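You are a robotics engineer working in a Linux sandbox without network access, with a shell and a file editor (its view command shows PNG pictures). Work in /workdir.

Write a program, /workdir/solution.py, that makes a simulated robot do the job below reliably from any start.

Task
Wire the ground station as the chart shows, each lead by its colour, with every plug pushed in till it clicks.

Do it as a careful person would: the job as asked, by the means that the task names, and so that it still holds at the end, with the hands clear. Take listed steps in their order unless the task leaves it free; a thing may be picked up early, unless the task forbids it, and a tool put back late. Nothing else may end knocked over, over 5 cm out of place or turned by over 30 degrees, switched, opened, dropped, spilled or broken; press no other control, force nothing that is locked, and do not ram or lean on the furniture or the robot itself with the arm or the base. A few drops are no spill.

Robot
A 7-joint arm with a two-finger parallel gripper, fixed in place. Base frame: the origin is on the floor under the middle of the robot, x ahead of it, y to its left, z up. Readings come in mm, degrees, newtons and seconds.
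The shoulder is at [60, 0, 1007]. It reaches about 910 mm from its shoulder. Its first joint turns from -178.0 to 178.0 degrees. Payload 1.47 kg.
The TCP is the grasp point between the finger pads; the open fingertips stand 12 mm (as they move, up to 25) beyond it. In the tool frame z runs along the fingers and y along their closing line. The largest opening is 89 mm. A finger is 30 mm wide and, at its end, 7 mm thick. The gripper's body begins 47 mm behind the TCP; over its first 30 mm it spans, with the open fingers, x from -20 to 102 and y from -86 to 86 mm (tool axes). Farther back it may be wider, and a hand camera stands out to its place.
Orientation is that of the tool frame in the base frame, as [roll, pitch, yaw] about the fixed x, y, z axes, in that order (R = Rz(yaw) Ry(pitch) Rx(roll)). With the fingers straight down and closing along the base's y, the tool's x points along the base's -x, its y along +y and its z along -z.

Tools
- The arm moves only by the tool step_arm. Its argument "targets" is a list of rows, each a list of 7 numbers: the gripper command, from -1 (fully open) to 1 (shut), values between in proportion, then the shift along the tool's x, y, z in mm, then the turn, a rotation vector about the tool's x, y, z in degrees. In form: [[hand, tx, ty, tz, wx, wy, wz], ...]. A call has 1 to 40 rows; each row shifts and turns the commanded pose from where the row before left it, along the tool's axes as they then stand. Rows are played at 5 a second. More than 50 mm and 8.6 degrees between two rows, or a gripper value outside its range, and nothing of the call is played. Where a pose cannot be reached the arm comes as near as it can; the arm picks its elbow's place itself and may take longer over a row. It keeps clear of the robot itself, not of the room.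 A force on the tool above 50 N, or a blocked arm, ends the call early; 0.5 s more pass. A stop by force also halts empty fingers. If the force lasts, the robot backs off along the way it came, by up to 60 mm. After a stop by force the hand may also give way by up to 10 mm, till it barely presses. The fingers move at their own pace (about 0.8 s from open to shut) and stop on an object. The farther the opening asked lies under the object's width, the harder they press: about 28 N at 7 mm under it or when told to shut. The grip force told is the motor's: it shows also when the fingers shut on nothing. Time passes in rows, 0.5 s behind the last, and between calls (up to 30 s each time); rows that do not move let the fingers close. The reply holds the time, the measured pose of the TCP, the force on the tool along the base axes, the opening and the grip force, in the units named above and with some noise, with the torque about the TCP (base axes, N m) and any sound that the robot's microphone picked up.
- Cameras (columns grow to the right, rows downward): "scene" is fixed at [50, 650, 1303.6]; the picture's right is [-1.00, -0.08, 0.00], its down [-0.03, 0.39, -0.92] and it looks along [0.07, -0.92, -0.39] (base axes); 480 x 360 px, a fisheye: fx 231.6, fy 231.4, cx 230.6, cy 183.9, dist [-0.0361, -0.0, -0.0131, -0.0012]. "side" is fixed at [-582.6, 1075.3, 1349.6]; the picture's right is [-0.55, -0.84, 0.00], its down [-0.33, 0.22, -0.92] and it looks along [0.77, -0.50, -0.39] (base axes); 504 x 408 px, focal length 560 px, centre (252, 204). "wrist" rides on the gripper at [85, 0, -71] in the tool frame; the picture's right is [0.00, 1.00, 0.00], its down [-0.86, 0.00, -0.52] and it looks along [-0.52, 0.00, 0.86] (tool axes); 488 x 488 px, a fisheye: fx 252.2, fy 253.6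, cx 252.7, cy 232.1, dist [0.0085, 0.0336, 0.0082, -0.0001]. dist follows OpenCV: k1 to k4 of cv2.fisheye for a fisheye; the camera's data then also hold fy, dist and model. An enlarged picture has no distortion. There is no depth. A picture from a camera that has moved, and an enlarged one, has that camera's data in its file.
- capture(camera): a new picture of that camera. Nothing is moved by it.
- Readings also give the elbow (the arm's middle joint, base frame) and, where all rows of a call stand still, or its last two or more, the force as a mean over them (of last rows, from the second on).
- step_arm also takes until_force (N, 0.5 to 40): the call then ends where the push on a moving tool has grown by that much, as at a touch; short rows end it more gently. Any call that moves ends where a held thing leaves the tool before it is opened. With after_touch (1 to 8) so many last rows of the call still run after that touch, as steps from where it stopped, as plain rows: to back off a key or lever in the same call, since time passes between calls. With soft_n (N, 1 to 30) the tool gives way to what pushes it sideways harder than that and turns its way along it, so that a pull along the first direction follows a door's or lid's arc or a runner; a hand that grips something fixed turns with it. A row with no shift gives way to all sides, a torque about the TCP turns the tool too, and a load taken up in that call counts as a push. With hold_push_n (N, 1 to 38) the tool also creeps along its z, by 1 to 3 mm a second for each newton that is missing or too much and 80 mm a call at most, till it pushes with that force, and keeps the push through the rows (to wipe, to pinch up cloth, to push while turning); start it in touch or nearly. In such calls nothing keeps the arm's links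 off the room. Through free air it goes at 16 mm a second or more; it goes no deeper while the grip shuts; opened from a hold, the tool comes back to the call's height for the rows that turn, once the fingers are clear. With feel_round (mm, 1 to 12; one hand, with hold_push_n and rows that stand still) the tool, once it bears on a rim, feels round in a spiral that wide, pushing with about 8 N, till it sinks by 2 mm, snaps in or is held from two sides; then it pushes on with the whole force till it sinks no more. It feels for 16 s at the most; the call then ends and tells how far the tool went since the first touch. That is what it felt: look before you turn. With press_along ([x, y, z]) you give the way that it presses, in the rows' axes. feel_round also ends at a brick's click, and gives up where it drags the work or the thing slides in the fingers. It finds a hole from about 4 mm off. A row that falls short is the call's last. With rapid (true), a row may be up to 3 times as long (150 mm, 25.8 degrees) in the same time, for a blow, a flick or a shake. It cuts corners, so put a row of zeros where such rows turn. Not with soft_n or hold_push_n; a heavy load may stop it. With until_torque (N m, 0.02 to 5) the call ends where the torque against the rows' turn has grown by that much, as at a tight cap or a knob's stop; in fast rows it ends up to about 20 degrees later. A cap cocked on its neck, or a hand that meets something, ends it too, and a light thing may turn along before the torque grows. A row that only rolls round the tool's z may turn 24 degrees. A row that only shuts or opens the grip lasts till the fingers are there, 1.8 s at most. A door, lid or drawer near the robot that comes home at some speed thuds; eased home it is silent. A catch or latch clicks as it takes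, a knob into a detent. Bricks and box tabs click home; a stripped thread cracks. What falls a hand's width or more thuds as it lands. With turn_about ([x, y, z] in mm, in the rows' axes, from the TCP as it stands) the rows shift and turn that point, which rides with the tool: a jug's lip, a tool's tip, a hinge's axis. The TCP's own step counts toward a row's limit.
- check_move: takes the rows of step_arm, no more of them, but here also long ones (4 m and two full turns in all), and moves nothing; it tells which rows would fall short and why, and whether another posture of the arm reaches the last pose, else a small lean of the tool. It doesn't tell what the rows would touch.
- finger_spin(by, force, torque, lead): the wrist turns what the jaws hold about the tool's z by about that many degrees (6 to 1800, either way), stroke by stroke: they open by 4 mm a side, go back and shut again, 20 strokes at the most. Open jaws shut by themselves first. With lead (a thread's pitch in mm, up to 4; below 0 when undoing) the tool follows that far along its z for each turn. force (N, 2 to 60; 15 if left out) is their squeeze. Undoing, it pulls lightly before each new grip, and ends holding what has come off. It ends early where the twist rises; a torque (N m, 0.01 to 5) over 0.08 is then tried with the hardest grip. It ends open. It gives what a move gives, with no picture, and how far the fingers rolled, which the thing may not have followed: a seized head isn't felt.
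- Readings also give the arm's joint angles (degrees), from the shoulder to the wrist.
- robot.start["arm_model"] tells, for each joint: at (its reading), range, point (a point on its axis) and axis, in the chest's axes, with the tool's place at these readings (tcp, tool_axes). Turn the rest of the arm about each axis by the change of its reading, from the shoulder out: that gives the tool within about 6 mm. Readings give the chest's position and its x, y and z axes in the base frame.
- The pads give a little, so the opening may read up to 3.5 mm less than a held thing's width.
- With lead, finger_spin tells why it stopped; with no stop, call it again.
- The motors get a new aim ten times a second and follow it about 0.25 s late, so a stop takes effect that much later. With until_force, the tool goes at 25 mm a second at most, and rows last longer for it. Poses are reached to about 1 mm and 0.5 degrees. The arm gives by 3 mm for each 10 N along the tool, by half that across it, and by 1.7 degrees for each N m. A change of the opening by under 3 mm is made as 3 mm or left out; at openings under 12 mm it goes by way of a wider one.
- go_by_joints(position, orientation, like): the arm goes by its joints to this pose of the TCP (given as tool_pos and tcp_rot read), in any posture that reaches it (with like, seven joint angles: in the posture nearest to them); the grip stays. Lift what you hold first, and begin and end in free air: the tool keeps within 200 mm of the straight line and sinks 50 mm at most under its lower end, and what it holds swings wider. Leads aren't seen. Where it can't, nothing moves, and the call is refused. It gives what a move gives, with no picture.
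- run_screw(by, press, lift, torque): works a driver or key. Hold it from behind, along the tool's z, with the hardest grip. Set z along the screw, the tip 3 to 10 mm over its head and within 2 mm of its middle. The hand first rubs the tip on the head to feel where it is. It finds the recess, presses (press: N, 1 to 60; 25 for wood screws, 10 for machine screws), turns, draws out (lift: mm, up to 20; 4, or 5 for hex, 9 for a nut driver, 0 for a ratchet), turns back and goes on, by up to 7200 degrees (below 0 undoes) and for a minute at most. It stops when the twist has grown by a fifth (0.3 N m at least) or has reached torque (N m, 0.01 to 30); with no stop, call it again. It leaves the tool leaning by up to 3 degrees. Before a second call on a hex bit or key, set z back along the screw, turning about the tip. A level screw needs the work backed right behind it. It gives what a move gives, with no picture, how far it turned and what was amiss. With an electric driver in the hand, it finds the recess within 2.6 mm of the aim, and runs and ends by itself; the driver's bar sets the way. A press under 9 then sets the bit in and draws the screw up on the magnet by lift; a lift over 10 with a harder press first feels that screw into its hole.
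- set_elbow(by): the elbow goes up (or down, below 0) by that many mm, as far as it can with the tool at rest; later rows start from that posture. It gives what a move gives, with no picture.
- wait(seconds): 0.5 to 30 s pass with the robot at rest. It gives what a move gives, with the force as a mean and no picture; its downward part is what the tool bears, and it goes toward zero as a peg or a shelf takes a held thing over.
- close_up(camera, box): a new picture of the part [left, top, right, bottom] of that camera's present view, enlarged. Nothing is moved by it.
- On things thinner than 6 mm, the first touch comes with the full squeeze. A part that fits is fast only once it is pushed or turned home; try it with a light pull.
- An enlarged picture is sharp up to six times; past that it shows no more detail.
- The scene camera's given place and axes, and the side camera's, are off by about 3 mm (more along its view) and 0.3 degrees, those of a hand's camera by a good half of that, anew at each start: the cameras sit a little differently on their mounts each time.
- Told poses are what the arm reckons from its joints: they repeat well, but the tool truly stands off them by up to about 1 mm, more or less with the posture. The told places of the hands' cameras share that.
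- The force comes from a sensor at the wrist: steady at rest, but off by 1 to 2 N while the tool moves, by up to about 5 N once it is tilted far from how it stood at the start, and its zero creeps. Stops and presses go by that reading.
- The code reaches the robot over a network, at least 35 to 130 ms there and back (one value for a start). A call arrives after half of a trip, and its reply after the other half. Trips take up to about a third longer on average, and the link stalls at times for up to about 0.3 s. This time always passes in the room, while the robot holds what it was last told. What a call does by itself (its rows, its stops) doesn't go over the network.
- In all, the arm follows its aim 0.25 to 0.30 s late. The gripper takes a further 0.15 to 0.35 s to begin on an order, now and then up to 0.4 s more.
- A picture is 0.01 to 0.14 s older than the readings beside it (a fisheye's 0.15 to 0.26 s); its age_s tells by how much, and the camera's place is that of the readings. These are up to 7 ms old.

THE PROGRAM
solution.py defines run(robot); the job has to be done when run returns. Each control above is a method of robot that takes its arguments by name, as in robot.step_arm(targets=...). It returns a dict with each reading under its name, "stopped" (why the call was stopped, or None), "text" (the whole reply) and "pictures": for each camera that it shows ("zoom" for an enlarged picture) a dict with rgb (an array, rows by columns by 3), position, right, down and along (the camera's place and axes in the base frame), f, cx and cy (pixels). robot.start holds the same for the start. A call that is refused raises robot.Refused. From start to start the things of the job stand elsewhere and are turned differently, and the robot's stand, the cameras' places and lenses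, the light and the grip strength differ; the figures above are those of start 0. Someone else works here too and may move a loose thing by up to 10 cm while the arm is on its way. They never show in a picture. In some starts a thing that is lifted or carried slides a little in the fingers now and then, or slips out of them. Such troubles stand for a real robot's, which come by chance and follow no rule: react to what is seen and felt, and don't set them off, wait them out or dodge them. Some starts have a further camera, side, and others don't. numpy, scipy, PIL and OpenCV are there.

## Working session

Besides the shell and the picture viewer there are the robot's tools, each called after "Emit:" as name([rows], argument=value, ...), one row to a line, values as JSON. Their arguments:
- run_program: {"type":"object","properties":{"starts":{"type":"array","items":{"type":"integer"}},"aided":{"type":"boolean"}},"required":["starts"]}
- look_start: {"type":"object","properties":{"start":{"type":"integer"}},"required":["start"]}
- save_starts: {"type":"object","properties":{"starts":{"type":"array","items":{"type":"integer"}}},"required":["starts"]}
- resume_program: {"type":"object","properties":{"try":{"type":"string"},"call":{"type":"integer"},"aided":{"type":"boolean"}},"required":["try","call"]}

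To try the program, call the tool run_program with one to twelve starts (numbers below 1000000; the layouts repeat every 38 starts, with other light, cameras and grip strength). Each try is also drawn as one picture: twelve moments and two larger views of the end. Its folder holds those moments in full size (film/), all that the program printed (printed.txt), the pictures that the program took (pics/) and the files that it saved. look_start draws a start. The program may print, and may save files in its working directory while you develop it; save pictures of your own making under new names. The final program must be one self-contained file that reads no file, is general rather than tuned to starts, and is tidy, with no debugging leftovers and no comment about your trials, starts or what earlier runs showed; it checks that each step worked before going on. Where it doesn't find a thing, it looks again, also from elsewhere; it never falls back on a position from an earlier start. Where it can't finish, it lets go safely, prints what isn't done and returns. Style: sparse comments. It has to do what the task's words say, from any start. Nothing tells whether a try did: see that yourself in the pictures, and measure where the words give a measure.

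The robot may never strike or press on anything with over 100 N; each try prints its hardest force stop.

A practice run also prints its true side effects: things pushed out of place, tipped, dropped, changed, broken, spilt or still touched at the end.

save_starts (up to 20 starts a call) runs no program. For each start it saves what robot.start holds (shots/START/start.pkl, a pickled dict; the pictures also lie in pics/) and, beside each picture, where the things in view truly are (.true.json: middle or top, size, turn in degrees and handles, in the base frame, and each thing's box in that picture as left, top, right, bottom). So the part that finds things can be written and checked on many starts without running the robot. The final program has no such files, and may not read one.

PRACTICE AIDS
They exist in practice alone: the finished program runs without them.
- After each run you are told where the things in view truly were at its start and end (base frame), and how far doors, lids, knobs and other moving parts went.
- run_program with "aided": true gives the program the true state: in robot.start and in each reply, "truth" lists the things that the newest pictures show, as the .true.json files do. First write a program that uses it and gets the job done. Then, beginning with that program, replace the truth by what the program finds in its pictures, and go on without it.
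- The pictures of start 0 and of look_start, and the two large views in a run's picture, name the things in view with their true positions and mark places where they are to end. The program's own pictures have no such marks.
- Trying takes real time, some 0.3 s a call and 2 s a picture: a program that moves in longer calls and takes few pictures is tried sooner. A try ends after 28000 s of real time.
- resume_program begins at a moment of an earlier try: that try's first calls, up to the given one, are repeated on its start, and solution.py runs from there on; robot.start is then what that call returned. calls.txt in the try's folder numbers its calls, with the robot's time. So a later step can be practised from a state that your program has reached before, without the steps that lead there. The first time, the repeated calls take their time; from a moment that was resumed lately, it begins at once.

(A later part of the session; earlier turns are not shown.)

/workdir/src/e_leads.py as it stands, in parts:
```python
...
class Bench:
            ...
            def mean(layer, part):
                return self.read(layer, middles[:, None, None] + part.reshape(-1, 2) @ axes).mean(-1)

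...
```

View /workdir/pics/sv.png

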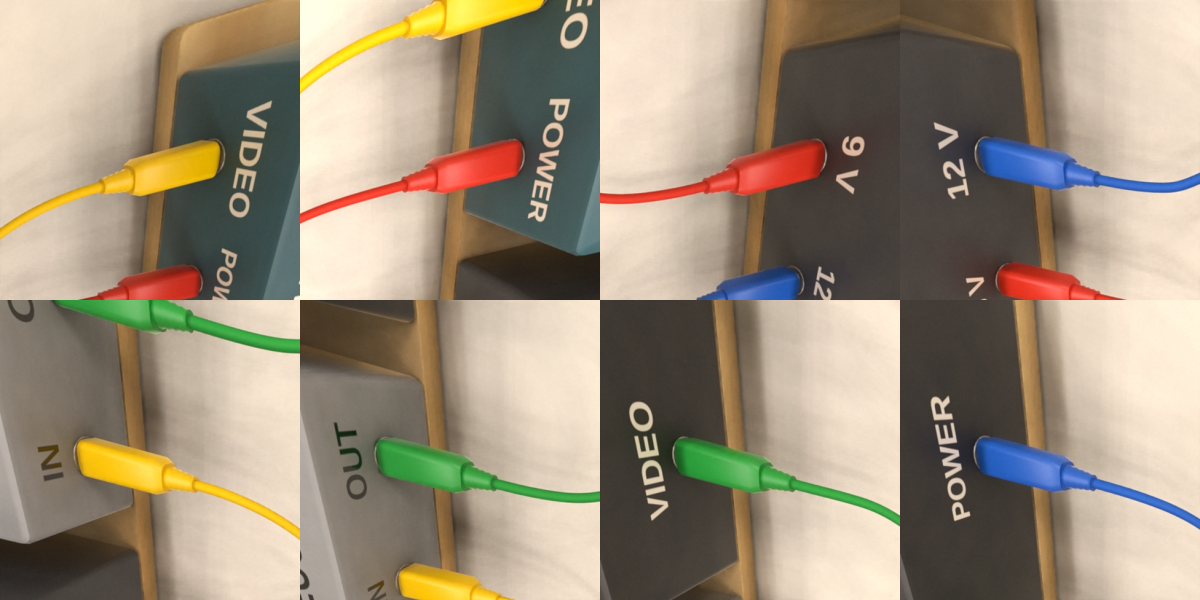

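Emit:
run_program(starts=[200,201,202,203,204,205,206,207,208,209,210,211])

```text
start 200: the program ran to its end; ended at 657 s after 351 calls; force stops 0; side effects: none; picture: runs/037_start200/film.png
truly, at the start (base frame, mm): red lead middle [322.0, 483.0, 754.0]; red plug middle [229.0, 563.0, 756.0], turned 48.0 degrees; red plug middle [410.0, 398.0, 756.0], turned -132.0 degrees; yellow lead middle [434.0, 444.0, 753.0]; yellow plug middle [284.0, 604.0, 756.0], turned 44.0 degrees; yellow plug middle [588.0, 288.0, 756.0], turned -136.0 degrees; green lead middle [768.0, 99.0, 754.0]; green plug middle [657.0, 156.0, 756.0], turned 61.0 degrees; green plug middle [881.0, 47.0, 756.0], turned -120.0 degrees; blue lead middle [684.0, 157.0, 754.0]; blue plug middle [507.0, 306.0, 756.0], turned 49.0 degrees; blue plug middle [855.0, 1.0, 757.0], turned -126.0 degrees; ground station middle [708.0, 441.0, 848.0], turned -49.0 degrees
truly, at the end (base frame, mm): red lead middle [428.0, 427.0, 784.0]; red plug middle [450.0, 503.0, 790.0], turned -50.0 degrees; red plug middle [508.0, 436.0, 790.0], turned -49.0 degrees; yellow lead middle [438.0, 380.0, 769.0]; yellow plug middle [418.0, 543.0, 790.0], turned -49.0 degrees; yellow plug middle [597.0, 334.0, 790.0], turned -50.0 degrees; green lead middle [612.0, 214.0, 784.0]; green plug middle [631.0, 295.0, 790.0], turned -49.0 degrees; green plug middle [695.0, 220.0, 790.0], turned -50.0 degrees; blue lead middle [576.0, 218.0, 770.0]; blue plug middle [542.0, 395.0, 790.0], turned -48.0 degrees; blue plug middle [745.0, 158.0, 790.0], turned -51.0 degrees; ground station middle [708.0, 441.0, 848.0], turned -49.0 degrees
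truly, parts that move: yellow mailer right inner wall turns from 90 (shut) to 0 (open) degrees: -0 at the start, -0 to -0 on the way, -0 at the end; yellow mailer right wall top turns from 90 (shut) to 0 (open) degrees: -0 at the start, -0 to -0 on the way, -0 at the end; yellow mailer right outer wall turns from 90 (shut) to 0 (open) degrees: -0 at the start, -0 to -0 on the way, -0 at the end
the fingers met something beside the blue lead
All eight plugs have clicked home.

start 201: the program ran to its end; ended at 615 s after 337 calls; force stops 0; side effects: none; picture: runs/037_start201/film.png
truly, at the start (base frame, mm): red lead middle [248.0, 413.0, 754.0]; red plug middle [161.0, 498.0, 756.0], turned 49.0 degrees; red plug middle [318.0, 314.0, 756.0], turned -147.0 degrees; yellow lead middle [359.0, 331.0, 753.0]; yellow plug middle [221.0, 502.0, 756.0], turned 40.0 degrees; yellow plug middle [501.0, 164.0, 756.0], turned -140.0 degrees; green lead middle [664.0, 76.0, 754.0]; green plug middle [567.0, 154.0, 756.0], turned 53.0 degrees; green plug middle [765.0, 3.0, 756.0], turned -127.0 degrees; blue lead middle [541.0, 122.0, 753.0]; blue plug middle [349.0, 253.0, 756.0], turned 55.0 degrees; blue plug middle [730.0, -13.0, 756.0], turned -125.0 degrees
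truly, at the end (base frame, mm): red lead middle [303.0, 360.0, 784.0]; red plug middle [313.0, 439.0, 790.0], turned -41.0 degrees; red plug middle [381.0, 381.0, 790.0], turned -40.0 degrees; yellow lead middle [319.0, 317.0, 769.0]; yellow plug middle [275.0, 474.0, 790.0], turned -41.0 degrees; yellow plug middle [483.0, 294.0, 790.0], turned -41.0 degrees; green lead middle [518.0, 178.0, 785.0]; green plug middle [524.0, 261.0, 790.0], turned -40.0 degrees; green plug middle [599.0, 197.0, 790.0], turned -41.0 degrees; blue lead middle [481.0, 178.0, 769.0]; blue plug middle [420.0, 347.0, 790.0], turned -39.0 degrees; blue plug middle [658.0, 143.0, 790.0], turned -41.0 degrees; ground station middle [577.0, 417.0, 848.0], turned -41.0 degrees
truly, parts that move: yellow mailer right inner wall turns from 90 (shut) to 0 (open) degrees: -0 at the start, -0 to -0 on the way, -0 at the end; yellow mailer right outer wall turns from 90 (shut) to 0 (open) degrees: -0 at the start, -0 to -0 on the way, -0 at the end
All eight plugs have clicked home.

start 202: the program ran to its end; ended at 610 s after 324 calls; force stops 0; side effects: none; picture: runs/037_start202/film.png
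truly, at the start (base frame, mm): red lead middle [222.0, 388.0, 754.0]; red plug middle [139.0, 478.0, 756.0], turned 42.0 degrees; red plug middle [302.0, 295.0, 756.0], turned -138.0 degrees; yellow lead middle [368.0, 413.0, 753.0]; yellow plug middle [242.0, 593.0, 756.0], turned 36.0 degrees; yellow plug middle [499.0, 237.0, 756.0], turned -144.0 degrees; green lead middle [605.0, 53.0, 757.0]; green plug middle [510.0, 134.0, 756.0], turned -131.0 degrees; green plug middle [698.0, -30.0, 756.0], turned 51.0 degrees; blue lead middle [619.0, 104.0, 753.0]; blue plug middle [422.0, 229.0, 756.0], turned 56.0 degrees; blue plug middle [810.0, -28.0, 756.0], turned -125.0 degrees
truly, at the end (base frame, mm): red lead middle [340.0, 353.0, 784.0]; red plug middle [358.0, 430.0, 790.0], turned -47.0 degrees; red plug middle [420.0, 367.0, 790.0], turned -46.0 degrees; yellow lead middle [354.0, 309.0, 769.0]; yellow plug middle [324.0, 469.0, 790.0], turned -46.0 degrees; yellow plug middle [515.0, 272.0, 790.0], turned -46.0 degrees; green lead middle [537.0, 151.0, 791.0]; green plug middle [551.0, 234.0, 790.0], turned 134.0 degrees; green plug middle [620.0, 163.0, 790.0], turned 134.0 degrees; blue lead middle [502.0, 156.0, 769.0]; blue plug middle [457.0, 330.0, 790.0], turned -45.0 degrees; blue plug middle [674.0, 105.0, 790.0], turned -47.0 degrees; ground station middle [619.0, 385.0, 848.0], turned -46.0 degrees
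truly, parts that move: yellow mailer right inner wall turns from 90 (shut) to 0 (open) degrees: -0 at the start, -0 to -0 on the way, -0 at the end; yellow mailer right wall top turns from 90 (shut) to 0 (open) degrees: -0 at the start, -0 to -0 on the way, -0 at the end; yellow mailer right front ear turns from 90 (shut) to 0 (open) degrees: -0 at the start, -0 to -0 on the way, -0 at the end
All eight plugs have clicked home.

start 203: the program ran to its end; ended at 749 s after 402 calls; force stops 0; side effects: none; picture: runs/037_start203/film.png
truly, at the start (base frame, mm): red lead middle [414.0, 134.0, 754.0]; red plug middle [426.0, 256.0, 756.0], turned -7.0 degrees; red plug middle [396.0, 13.0, 756.0], turned 173.0 degrees; yellow lead middle [463.0, 46.0, 753.0]; yellow plug middle [503.0, 262.0, 756.0], turned -10.0 degrees; yellow plug middle [430.0, -171.0, 756.0], turned 170.0 degrees; green lead middle [479.0, -450.0, 754.0]; green plug middle [448.0, -329.0, 756.0], turned 16.0 degrees; green plug middle [516.0, -568.0, 756.0], turned -164.0 degrees; blue lead middle [431.0, -321.0, 753.0]; blue plug middle [410.0, -90.0, 756.0], turned 4.0 degrees; blue plug middle [446.0, -553.0, 756.0], turned -176.0 degrees
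truly, at the end (base frame, mm): red lead middle [419.0, -22.0, 784.0]; red plug middle [483.0, 24.0, 790.0], turned -88.0 degrees; red plug middle [488.0, -64.0, 790.0], turned -87.0 degrees; yellow lead middle [398.0, -65.0, 770.0]; yellow plug middle [484.0, 76.0, 790.0], turned -87.0 degrees; yellow plug middle [495.0, -199.0, 790.0], turned -88.0 degrees; green lead middle [433.0, -303.0, 785.0]; green plug middle [497.0, -251.0, 790.0], turned -87.0 degrees; green plug middle [502.0, -349.0, 790.0], turned -88.0 degrees; blue lead middle [408.0, -278.0, 769.0]; blue plug middle [489.0, -116.0, 789.0], turned -86.0 degrees; blue plug middle [504.0, -430.0, 790.0], turned -87.0 degrees; ground station middle [648.0, -183.0, 848.0], turned -87.0 degrees
truly, parts that move: yellow mailer right inner wall turns from 90 (shut) to 0 (open) degrees: -0 at the start, -0 to -0 on the way, -0 at the end; yellow mailer right wall top turns from 90 (shut) to 0 (open) degrees: -0 at the start, -0 to -0 on the way, -0 at the end
All eight plugs have clicked home.

start 204: the program ran to its end; ended at 610 s after 325 calls; force stops 0; side effects: none; picture: runs/037_start204/film.png
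truly, at the start (base frame, mm): red lead middle [172.0, 389.0, 754.0]; red plug middle [99.0, 487.0, 756.0], turned 35.0 degrees; red plug middle [236.0, 285.0, 757.0], turned -150.0 degrees; yellow lead middle [264.0, 295.0, 753.0]; yellow plug middle [91.0, 430.0, 756.0], turned 53.0 degrees; yellow plug middle [441.0, 165.0, 756.0], turned -127.0 degrees; green lead middle [656.0, -57.0, 754.0]; green plug middle [567.0, 30.0, 756.0], turned 47.0 degrees; green plug middle [750.0, -139.0, 756.0], turned -133.0 degrees; blue lead middle [446.0, 33.0, 753.0]; blue plug middle [277.0, 192.0, 756.0], turned 46.0 degrees; blue plug middle [611.0, -131.0, 756.0], turned -134.0 degrees
truly, at the end (base frame, mm): red lead middle [338.0, 230.0, 784.0]; red plug middle [356.0, 307.0, 790.0], turned -47.0 degrees; red plug middle [418.0, 244.0, 790.0], turned -45.0 degrees; yellow lead middle [353.0, 185.0, 769.0]; yellow plug middle [322.0, 346.0, 790.0], turned -45.0 degrees; yellow plug middle [514.0, 150.0, 790.0], turned -46.0 degrees; green lead middle [537.0, 30.0, 785.0]; green plug middle [550.0, 113.0, 790.0], turned -45.0 degrees; green plug middle [619.0, 42.0, 790.0], turned -46.0 degrees; blue lead middle [502.0, 34.0, 771.0]; blue plug middle [455.0, 208.0, 790.0], turned -45.0 degrees; blue plug middle [674.0, -16.0, 790.0], turned -45.0 degrees; ground station middle [617.0, 263.0, 848.0], turned -46.0 degrees
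truly, parts that move: yellow mailer right inner wall turns from 90 (shut) to 0 (open) degrees: -0 at the start, -0 to -0 on the way, -0 at the end; yellow mailer right wall top turns from 90 (shut) to 0 (open) degrees: -0 at the start, -0 to -0 on the way, -0 at the end
All eight plugs have clicked home.

start 205: the program ran to its end; ended at 743 s after 409 calls; force stops 0; side effects: none; picture: runs/037_start205/film.png
truly, at the start (base frame, mm): red lead middle [150.0, 388.0, 754.0]; red plug middle [58.0, 468.0, 756.0], turned 48.0 degrees; red plug middle [239.0, 303.0, 756.0], turned -132.0 degrees; yellow lead middle [294.0, 371.0, 753.0]; yellow plug middle [163.0, 548.0, 756.0], turned 37.0 degrees; yellow plug middle [429.0, 199.0, 756.0], turned -143.0 degrees; green lead middle [598.0, 53.0, 755.0]; green plug middle [518.0, 149.0, 757.0], turned 45.0 degrees; green plug middle [674.0, -45.0, 757.0], turned -144.0 degrees; blue lead middle [548.0, 91.0, 753.0]; blue plug middle [345.0, 201.0, 756.0], turned 57.0 degrees; blue plug middle [733.0, -40.0, 756.0], turned -143.0 degrees
truly, at the end (base frame, mm): red lead middle [319.0, 272.0, 785.0]; red plug middle [335.0, 350.0, 790.0], turned -45.0 degrees; red plug middle [398.0, 288.0, 790.0], turned -44.0 degrees; yellow lead middle [334.0, 226.0, 771.0]; yellow plug middle [300.0, 388.0, 790.0], turned -44.0 degrees; yellow plug middle [495.0, 194.0, 790.0], turned -45.0 degrees; green lead middle [520.0, 75.0, 785.0]; green plug middle [532.0, 158.0, 790.0], turned -44.0 degrees; green plug middle [603.0, 88.0, 790.0], turned -45.0 degrees; blue lead middle [486.0, 77.0, 769.0]; blue plug middle [435.0, 251.0, 790.0], turned -43.0 degrees; blue plug middle [659.0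, 32.0, 790.0], turned -45.0 degrees; ground station middle [597.0, 310.0, 848.0], turned -45.0 degrees
All eight plugs have clicked home.

start 206: the program ran to its end; ended at 643 s after 345 calls; force stops 0; side effects: none; picture: runs/037_start206/film.png
truly, at the start (base frame, mm): red lead middle [134.0, 444.0, 754.0]; red plug middle [34.0, 515.0, 756.0], turned 53.0 degrees; red plug middle [230.0, 368.0, 756.0], turned -127.0 degrees; yellow lead middle [234.0, 435.0, 753.0]; yellow plug middle [90.0, 601.0, 756.0], turned 42.0 degrees; yellow plug middle [383.0, 274.0, 756.0], turned -138.0 degrees; green lead middle [558.0, 112.0, 754.0]; green plug middle [488.0, 214.0, 756.0], turned 31.0 degrees; green plug middle [647.0, 27.0, 756.0], turned -130.0 degrees; blue lead middle [477.0, 145.0, 753.0]; blue plug middle [309.0, 306.0, 756.0], turned 46.0 degrees; blue plug middle [641.0, -20.0, 756.0], turned -135.0 degrees
truly, at the end (base frame, mm): red lead middle [248.0, 365.0, 784.0]; red plug middle [259.0, 443.0, 790.0], turned -42.0 degrees; red plug middle [326.0, 385.0, 790.0], turned -41.0 degrees; yellow lead middle [265.0, 320.0, 771.0]; yellow plug middle [222.0, 479.0, 790.0], turned -41.0 degrees; yellow plug middle [428.0, 297.0, 790.0], turned -42.0 degrees; green lead middle [461.0, 181.0, 784.0]; green plug middle [468.0, 264.0, 790.0], turned -41.0 degrees; green plug middle [542.0, 198.0, 790.0], turned -41.0 degrees; blue lead middle [426.0, 180.0, 769.0]; blue plug middle [365.0, 350.0, 790.0], turned -40.0 degrees; blue plug middle [602.0, 144.0, 790.0], turned -41.0 degrees; ground station middle [523.0, 419.0, 848.0], turned -41.0 degrees
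truly, parts that move: yellow mailer right inner wall turns from 90 (shut) to 0 (open) degrees: -0 at the start, -0 to -0 on the way, -0 at the end; yellow mailer right wall top turns from 90 (shut) to 0 (open) degrees: -0 at the start, -0 to -0 on the way, -0 at the end
All eight plugs have clicked home.

start 207: the program ran to its end; ended at 764 s after 401 calls; force stops 0; side effects: none; picture: runs/037_start207/film.png
truly, at the start (base frame, mm): red lead middle [249.0, 505.0, 754.0]; red plug middle [158.0, 586.0, 756.0], turned 47.0 degrees; red plug middle [336.0, 419.0, 756.0], turned -133.0 degrees; yellow lead middle [354.0, 378.0, 753.0]; yellow plug middle [199.0, 534.0, 756.0], turned 45.0 degrees; yellow plug middle [512.0, 226.0, 756.0], turned -135.0 degrees; green lead middle [642.0, 159.0, 754.0]; green plug middle [564.0, 256.0, 756.0], turned 40.0 degrees; green plug middle [725.0, 66.0, 756.0], turned -140.0 degrees; blue lead middle [629.0, 205.0, 753.0]; blue plug middle [460.0, 365.0, 756.0], turned 46.0 degrees; blue plug middle [793.0, 41.0, 756.0], turned -134.0 degrees; ground station middle [646.0, 414.0, 848.0], turned -45.0 degrees
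truly, at the end (base frame, mm): red lead middle [369.0, 376.0, 784.0]; red plug middle [385.0, 454.0, 790.0], turned -45.0 degrees; red plug middle [448.0, 392.0, 790.0], turned -44.0 degrees; yellow lead middle [383.0, 331.0, 769.0]; yellow plug middle [350.0, 492.0, 790.0], turned -44.0 degrees; yellow plug middle [545.0, 298.0, 790.0], turned -45.0 degrees; green lead middle [570.0, 179.0, 785.0]; green plug middle [583.0, 262.0, 790.0], turned -44.0 degrees; green plug middle [653.0, 192.0, 790.0], turned -45.0 degrees; blue lead middle [534.0, 181.0, 768.0]; blue plug middle [485.0, 355.0, 790.0], turned -43.0 degrees; blue plug middle [708.0, 135.0, 790.0], turned -46.0 degrees; ground station middle [647.0, 414.0, 848.0], turned -45.0 degrees
truly, parts that move: yellow mailer right inner wall turns from 90 (shut) to 0 (open) degrees: -0 at the start, -0 to -0 on the way, -0 at the end
All eight plugs have clicked home.

start 208: the program ran to its end; ended at 702 s after 394 calls; force stops 0; side effects: none; picture: runs/037_start208/film.png
truly, at the start (base frame, mm): red lead middle [153.0, 429.0, 754.0]; red plug middle [104.0, 541.0, 756.0], turned 24.0 degrees; red plug middle [188.0, 312.0, 756.0], turned -165.0 degrees; yellow lead middle [314.0, 245.0, 754.0]; yellow plug middle [176.0, 408.0, 756.0], turned -154.0 degrees; yellow plug middle [503.0, 145.0, 756.0], turned 75.0 degrees; green lead middle [638.0, -28.0, 754.0]; green plug middle [542.0, 51.0, 756.0], turned 52.0 degrees; green plug middle [738.0, -103.0, 756.0], turned -128.0 degrees; blue lead middle [553.0, -13.0, 753.0]; blue plug middle [371.0, 130.0, 756.0], turned 57.0 degrees; blue plug middle [722.0, -172.0, 756.0], turned -133.0 degrees; ground station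 middle [595.0, 275.0, 848.0], turned -48.0 degrees
truly, at the end (base frame, mm): red lead middle [316.0, 255.0, 784.0]; red plug middle [337.0, 331.0, 790.0], turned -49.0 degrees; red plug middle [395.0, 265.0, 790.0], turned -47.0 degrees; yellow lead middle [328.0, 211.0, 771.0]; yellow plug middle [304.0, 372.0, 790.0], turned 132.0 degrees; yellow plug middle [488.0, 167.0, 790.0], turned 132.0 degrees; green lead middle [506.0, 46.0, 784.0]; green plug middle [522.0, 128.0, 790.0], turned -48.0 degrees; green plug middle [588.0, 54.0, 790.0], turned -48.0 degrees; blue lead middle [468.0, 50.0, 769.0]; blue plug middle [430.0, 226.0, 790.0], turned -47.0 degrees; blue plug middle [639.0, -7.0, 790.0], turned -50.0 degrees; ground station middle [595.0, 275.0, 848.0], turned -48.0 degrees
a move ended early (stopped in row 3: the held thing left the tool)
All eight plugs have clicked home.

start 209: the program ran to its end; ended at 788 s after 424 calls; force stops 0; side effects: none; picture: runs/037_start209/film.png
truly, at the start (base frame, mm): red lead middle [139.0, 470.0, 754.0]; red plug middle [48.0, 553.0, 756.0], turned 46.0 degrees; red plug middle [225.0, 384.0, 756.0], turned -134.0 degrees; yellow lead middle [297.0, 243.0, 753.0]; yellow plug middle [149.0, 406.0, 756.0], turned 43.0 degrees; yellow plug middle [449.0, 85.0, 756.0], turned -137.0 degrees; green lead middle [586.0, 34.0, 754.0]; green plug middle [487.0, 109.0, 756.0], turned 54.0 degrees; green plug middle [689.0, -37.0, 756.0], turned -126.0 degrees; blue lead middle [531.0, 49.0, 753.0]; blue plug middle [352.0, 198.0, 756.0], turned 50.0 degrees; blue plug middle [706.0, -104.0, 756.0], turned -130.0 degrees; ground station middle [517.0, 344.0, 848.0], turned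 -43.0 degrees
truly, at the end (base frame, mm): red lead middle [241.0, 298.0, 784.0]; red plug middle [254.0, 376.0, 790.0], turned -44.0 degrees; red plug middle [319.0, 316.0, 790.0], turned -42.0 degrees; yellow lead middle [256.0, 254.0, 769.0]; yellow plug middle [218.0, 413.0, 790.0], turned -43.0 degrees; yellow plug middle [419.0, 226.0, 790.0], turned -43.0 degrees; green lead middle [448.0, 108.0, 785.0]; green plug middle [458.0, 191.0, 790.0], turned -43.0 degrees; green plug middle [530.0, 124.0, 790.0], turned -43.0 degrees; blue lead middle [411.0, 110.0, 769.0]; blue plug middle [357.0, 281.0, 790.0], turned -42.0 degrees; blue plug middle [586.0, 67.0, 790.0], turned -44.0 degrees; ground station middle [517.0, 344.0, 848.0], turned -43.0 degrees
truly, parts that move: yellow mailer right inner wall turns from 90 (shut) to 0 (open) degrees: -0 at the start, -0 to -0 on the way, -0 at the end; yellow mailer right wall top turns from 90 (shut) to 0 (open) degrees: -0 at the start, -0 to -0 on the way, -0 at the end; yellow mailer right outer wall turns from 90 (shut) to 0 (open) degrees: -0 at the start, -0 to -0 on the way, -0 at the end
All eight plugs have clicked home.

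start 210: the program ran to its end; ended at 712 s after 374 calls; force stops 0; side effects: none; picture: runs/037_start210/film.png
truly, at the start (base frame, mm): red lead middle [378.0, 660.0, 754.0]; red plug middle [377.0, 782.0, 756.0], turned -1.0 degrees; red plug middle [374.0, 537.0, 756.0], turned 179.0 degrees; yellow lead middle [405.0, 521.0, 753.0]; yellow plug middle [420.0, 740.0, 756.0], turned -3.0 degrees; yellow plug middle [395.0, 302.0, 756.0], turned 177.0 degrees; green lead middle [410.0, 47.0, 754.0]; green plug middle [400.0, 172.0, 756.0], turned 6.0 degrees; green plug middle [426.0, -76.0, 756.0], turned -174.0 degrees; blue lead middle [357.0, 172.0, 753.0]; blue plug middle [362.0, 405.0, 756.0], turned -2.0 degrees; blue plug middle [346.0, -60.0, 756.0], turned 178.0 degrees; ground station middle [585.0, 292.0, 848.0], turned -89.0 degrees
truly, at the end (base frame, mm): red lead middle [360.0, 458.0, 784.0]; red plug middle [425.0, 503.0, 790.0], turned -89.0 degrees; red plug middle [427.0, 415.0, 790.0], turned -88.0 degrees; yellow lead middle [338.0, 415.0, 770.0]; yellow plug middle [426.0, 554.0, 790.0], turned -88.0 degrees; yellow plug middle [433.0, 280.0, 790.0], turned -89.0 degrees; green lead middle [368.0, 177.0, 784.0]; green plug middle [434.0, 228.0, 790.0], turned -88.0 degrees; green plug middle [436.0, 129.0, 790.0], turned -89.0 degrees; blue lead middle [344.0, 202.0, 769.0]; blue plug middle [428.0, 362.0, 790.0], turned -87.0 degrees; blue plug middle [436.0, 49.0, 790.0], turned -88.0 degrees; ground station middle [585.0, 292.0, 848.0], turned -89.0 degrees
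truly, parts that move: yellow mailer right inner wall turns from 90 (shut) to 0 (open) degrees: -0 at the start, -0 to -0 on the way, -0 at the end
All eight plugs have clicked home.

start 211: the program ran to its end; ended at 740 s after 397 calls; force stops 0; side effects: none; picture: runs/037_start211/film.png
truly, at the start (base frame, mm): red lead middle [270.0, 447.0, 754.0]; red plug middle [168.0, 515.0, 756.0], turned 55.0 degrees; red plug middle [368.0, 374.0, 756.0], turned -125.0 degrees; yellow lead middle [423.0, 338.0, 753.0]; yellow plug middle [274.0, 500.0, 756.0], turned 43.0 degrees; yellow plug middle [575.0, 180.0, 756.0], turned -137.0 degrees; green lead middle [647.0, 150.0, 754.0]; green plug middle [565.0, 243.0, 756.0], turned 43.0 degrees; green plug middle [734.0, 60.0, 756.0], turned -137.0 degrees; blue lead middle [678.0, 73.0, 753.0]; blue plug middle [481.0, 197.0, 756.0], turned 57.0 degrees; blue plug middle [872.0, -55.0, 756.0], turned -123.0 degrees; ground station middle [676.0, 405.0, 848.0], turned -49.0 degrees
truly, at the end (base frame, mm): red lead middle [396.0, 391.0, 785.0]; red plug middle [419.0, 467.0, 790.0], turned -50.0 degrees; red plug middle [476.0, 400.0, 790.0], turned -49.0 degrees; yellow lead middle [407.0, 344.0, 769.0]; yellow plug middle [386.0, 507.0, 790.0], turned -49.0 degrees; yellow plug middle [566.0, 299.0, 790.0], turned -50.0 degrees; green lead middle [580.0, 178.0, 784.0]; green plug middle [600.0, 259.0, 790.0], turned -49.0 degrees; green plug middle [663.0, 184.0, 790.0], turned -50.0 degrees; blue lead middle [545.0, 182.0, 770.0]; blue plug middle [509.0, 359.0, 790.0], turned -48.0 degrees; blue plug middle [714.0, 122.0, 790.0], turned -49.0 degrees; ground station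 middle [676.0, 405.0, 848.0], turned -49.0 degrees
truly, parts that move: yellow mailer right inner wall turns from 90 (shut) to 0 (open) degrees: -0 at the start, -0 to -0 on the way, -0 at the end; yellow mailer right wall top turns from 90 (shut) to 0 (open) degrees: -0 at the start, -0 to -0 on the way, -0 at the end; yellow mailer right outer wall turns from 90 (shut) to 0 (open) degrees: -0 at the start, -0 to -0 on the way, -0 at the end
a move ended early (stopped in row 2: the held thing left the tool)
a move ended early (stopped in row 2: the held thing left the tool)
All eight plugs have clicked home.
```

Emit:
run_program(starts=[212,218])

```text
start 212: the program ran to its end; ended at 650 s after 354 calls; force stops 0; side effects: none; picture: runs/038_start212/film.png
truly, at the start (base frame, mm): red lead middle [301.0, 331.0, 755.0]; red plug middle [224.0, 426.0, 756.0], turned 39.0 degrees; red plug middle [366.0, 228.0, 757.0], turned -148.0 degrees; yellow lead middle [426.0, 210.0, 753.0]; yellow plug middle [255.0, 347.0, 756.0], turned 52.0 degrees; yellow plug middle [601.0, 77.0, 756.0], turned -128.0 degrees; green lead middle [760.0, -32.0, 754.0]; green plug middle [682.0, 65.0, 756.0], turned 40.0 degrees; green plug middle [843.0, -125.0, 756.0], turned -140.0 degrees; blue lead middle [623.0, 8.0, 754.0]; blue plug middle [491.0, 198.0, 757.0], turned 27.0 degrees; blue plug middle [770.0, -172.0, 756.0], turned -139.0 degrees; ground station middle [643.0, 339.0, 848.0], turned -45.0 degrees
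truly, at the end (base frame, mm): red lead middle [366.0, 306.0, 785.0]; red plug middle [383.0, 383.0, 790.0], turned -46.0 degrees; red plug middle [445.0, 320.0, 790.0], turned -45.0 degrees; yellow lead middle [379.0, 260.0, 769.0]; yellow plug middle [347.0, 421.0, 790.0], turned -45.0 degrees; yellow plug middle [540.0, 225.0, 790.0], turned -46.0 degrees; green lead middle [564.0, 106.0, 785.0]; green plug middle [577.0, 189.0, 790.0], turned -45.0 degrees; green plug middle [646.0, 117.0, 790.0], turned -46.0 degrees; blue lead middle [527.0, 108.0, 769.0]; blue plug middle [481.0, 283.0, 790.0], turned -44.0 degrees; blue plug middle [700.0, 59.0, 790.0], turned -47.0 degrees; ground station middle [643.0, 339.0, 848.0], turned -45.0 degrees
truly, parts that move: yellow mailer right inner wall turns from 90 (shut) to 0 (open) degrees: -0 at the start, -0 to -0 on the way, -0 at the end; yellow mailer right wall top turns from 90 (shut) to 0 (open) degrees: -0 at the start, -0 to -0 on the way, -0 at the end; yellow mailer right front ear turns from 90 (shut) to 0 (open) degrees: -0 at the start, -0 to -0 on the way, -0 at the end
All eight plugs have clicked home.

start 218: the program ran to its end; ended at 836 s after 429 calls; force stops 0; side effects: none; picture: runs/038_start218/film.png
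truly, at the start (base frame, mm): red lead middle [219.0, 302.0, 754.0]; red plug middle [140.0, 396.0, 756.0], turned 39.0 degrees; red plug middle [294.0, 206.0, 756.0], turned -141.0 degrees; yellow lead middle [358.0, 219.0, 753.0]; yellow plug middle [229.0, 397.0, 756.0], turned 37.0 degrees; yellow plug middle [492.0, 45.0, 756.0], turned -143.0 degrees; green plug middle [584.0, 18.0, 756.0], turned 70.0 degrees; blue lead middle [475.0, 102.0, 753.0]; blue plug middle [330.0, 284.0, 756.0], turned 38.0 degrees; blue plug middle [615.0, -83.0, 756.0], turned -142.0 degrees; ground station middle [553.0, 314.0, 848.0], turned -45.0 degrees
truly, at the end (base frame, mm): red lead middle [275.0, 278.0, 784.0]; red plug middle [292.0, 356.0, 790.0], turned -46.0 degrees; red plug middle [354.0, 293.0, 790.0], turned -45.0 degrees; yellow lead middle [289.0, 234.0, 769.0]; yellow plug middle [257.0, 394.0, 790.0], turned -45.0 degrees; yellow plug middle [451.0, 200.0, 790.0], turned -46.0 degrees; green lead middle [475.0, 81.0, 784.0]; green plug middle [488.0, 163.0, 790.0], turned -45.0 degrees; green plug middle [558.0, 93.0, 790.0], turned -45.0 degrees; blue lead middle [438.0, 83.0, 769.0]; blue plug middle [391.0, 257.0, 790.0], turned -44.0 degrees; blue plug middle [612.0, 34.0, 789.0], turned -47.0 degrees; ground station middle [553.0, 314.0, 848.0], turned -45.0 degrees
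truly, parts that move: yellow mailer right inner wall turns from 90 (shut) to 0 (open) degrees: -0 at the start, -0 to -0 on the way, -0 at the end; yellow mailer right wall top turns from 90 (shut) to 0 (open) degrees: -0 at the start, -0 to -0 on the way, -0 at the end; yellow mailer right outer wall turns from 90 (shut) to 0 (open) degrees: -0 at the start, -0 to -0 on the way, -0 at the end; yellow mailer right front ear turns from 90 (shut) to 0 (open) degrees: -0 at the start, -0 to -0 on the way, -0 at the end
All eight plugs have clicked home.
```

```bash
cd /workdir && python3 - <<'E'
import numpy as np
R={200:([708,441],[(418,543),(450,503),(508,436),(542,395),(597,334),(631,295),(695,220),(745,158)]),
201:([577,417],[(275,474),(313,439),(381,381),(420,347),(483,294),(524,261),(599,197),(658,143)]),
202:([619,385],[(324,469),(358,430),(420,367),(457,330),(515,272),(551,234),(620,163),(674,105)]),
203:([648,-183],[(484,76),(483,24),(488,-64),(489,-116),(495,-199),(497,-251),(502,-349),(504,-430)]),
204:([617,263],[(322,346),(356,307),(418,244),(455,208),(514,150),(550,113),(619,42),(674,-16)]),
205:([597,310],[(300,388),(335,350),(398,288),(435,251),(495,194),(532,158),(603,88),(659,32)]),
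206:([523,419],[(222,479),(259,443),(326,385),(365,350),(428,297),(468,264),(542,198),(602,144)]),
207:([647,414],[(350,492),(385,454),(448,392),(485,355),(545,298),(583,262),(653,192),(708,135)]),
208:([595,275],[(304,372),(337,331),(395,265),(430,226),(488,167),(522,128),(588,54),(639,-7)]),
209:([517,344],[(218,413),(254,376),(319,316),(357,281),(419,226),(458,191),(530,124),(586,67)]),
210:([585,292],[(426,554),(425,503),(427,415),(428,362),(433,280),(434,228),(436,129),(436,49)]),
211:([676,405],[(386,507),(419,467),(476,400),(509,359),(566,299),(600,259),(663,184),(714,122)])}
for s,(c,p) in R.items():
    p=np.array(p,float)-c;d=np.linalg.svd(p-p.mean(0))[2][0];d*=np.sign(d@(p[-1]-p[0]));n=np.array([-d[1],d[0]])
    print(s,np.round(p@d).astype(int),np.round(p@n,1))
E
for d in runs/021_* runs/036_* runs/037_*; do n=$(grep -c "left the tool" $d/printed.txt); o=$(grep -vE "left the tool|All eight" $d/printed.txt | sort | uniq -c | tr '\n' ';'); [ "$n$o" != "0" ] && echo $d slips=$n $o; done
```

```text
200 [-266 -215 -126  -73    9   61  159  239] [-153.8 -155.5 -155.1 -156.  -153.9 -153.5 -153.7 -156.1]
201 [-266 -215 -125  -74    9   61  160  240] [-153.1 -155.  -154.8 -155.3 -154.6 -153.  -152.8 -155.5]
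202 [-266 -214 -126  -73    9   61  160  239] [-153.2 -156.  -155.4 -154.6 -153.3 -154.  -153.9 -155.5]
203 [-266 -214 -126  -74    9   61  159  240] [-152.3 -155.6 -154.6 -155.9 -153.6 -153.9 -153.2 -154.8]
204 [-266 -214 -126  -74    8   60  159  239] [-152.3 -155.4 -155.3 -154.1 -152.7 -152.9 -153.4 -154.8]
205 [-266 -215 -126  -74    9   60  160  239] [-152.8 -155.3 -155.3 -155.7 -154.2 -153.9 -154.  -154.6]
206 [-266 -215 -126  -74    9   61  160  240] [-152.8 -155.6 -155.2 -155.9 -154.4 -152.9 -154.  -155.2]
207 [-266 -215 -126  -74    9   61  160  239] [-153.2 -155.6 -155.5 -155.8 -154.2 -153.1 -153.8 -155.7]
208 [-266 -214 -126  -74    9   61  160  239] [-152.  -154.8 -155.6 -155.6 -151.8 -152.5 -152.7 -155.4]
209 [-266 -215 -126  -74    8   61  159  239] [-152.7 -155.4 -155.2 -155.  -153.2 -152.3 -152.5 -156.2]
210 [-266 -215 -127  -74    8   60  159  239] [-152.4 -154.7 -154.9 -155.2 -152.3 -152.5 -153.  -155. ]
211 [-266 -214 -127  -74    9   61  159  239] [-153.5 -154.6 -155.  -156.7 -152.5 -152.8 -153.8 -155.6]
runs/021_start181 slips=1
runs/021_start187 slips=0 1 Not done: sockets [1], counted from the left; 1 giving up; 1 the yellow plug did not click into socket 5; 12 there is no getting at the yellow lead;
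runs/036_start188 slips=2
runs/036_start190 slips=3
runs/036_start195 slips=1
runs/037_start200 slips=0 1 the fingers met something beside the blue lead;
runs/037_start208 slips=1
runs/037_start211 slips=2
```

```bash
cd /workdir && python3 - <<'E'
import numpy as np
R={212:([643,339],[(347,421),(383,383),(445,320),(481,283),(540,225),(577,189),(646,117),(700,59)]),
218:([553,314],[(257,394),(292,356),(354,293),(391,257),(451,200),(488,163),(558,93),(612,34)])}
for s,(c,p) in R.items():
    p=np.array(p,float)-c;d=np.linalg.svd(p-p.mean(0))[2][0];d*=np.sign(d@(p[-1]-p[0]));n=np.array([-d[1],d[0]])
    print(s,np.round(p@d).astype(int),np.round(p@n,1))
print(len({s%38 for s in [175,176,177,178,179,181,182,183,184,185,186,187,*range(188,213),218]}),'layouts')
E
md5sum solution.py final_v1.py; grep -nE "# dev|note\(|keep\(|open\(|truth|pickle" solution.py; cat runs/038_*/printed.txt
```

```text
212 [-266 -214 -125  -74    9   61  160  240] [-153.7 -154.6 -154.6 -154.8 -153.4 -152.2 -153.4 -155.6]
218 [-266 -214 -126  -74    9   61  160  240] [-152.9 -155.  -155.7 -154.9 -152.7 -152.7 -152.6 -156.1]
38 layouts
8c6482a5278093d99fb3c62be287a5e7  solution.py
8c6482a5278093d99fb3c62be287a5e7  final_v1.py
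All eight plugs have clicked home.
All eight plugs have clicked home.
```

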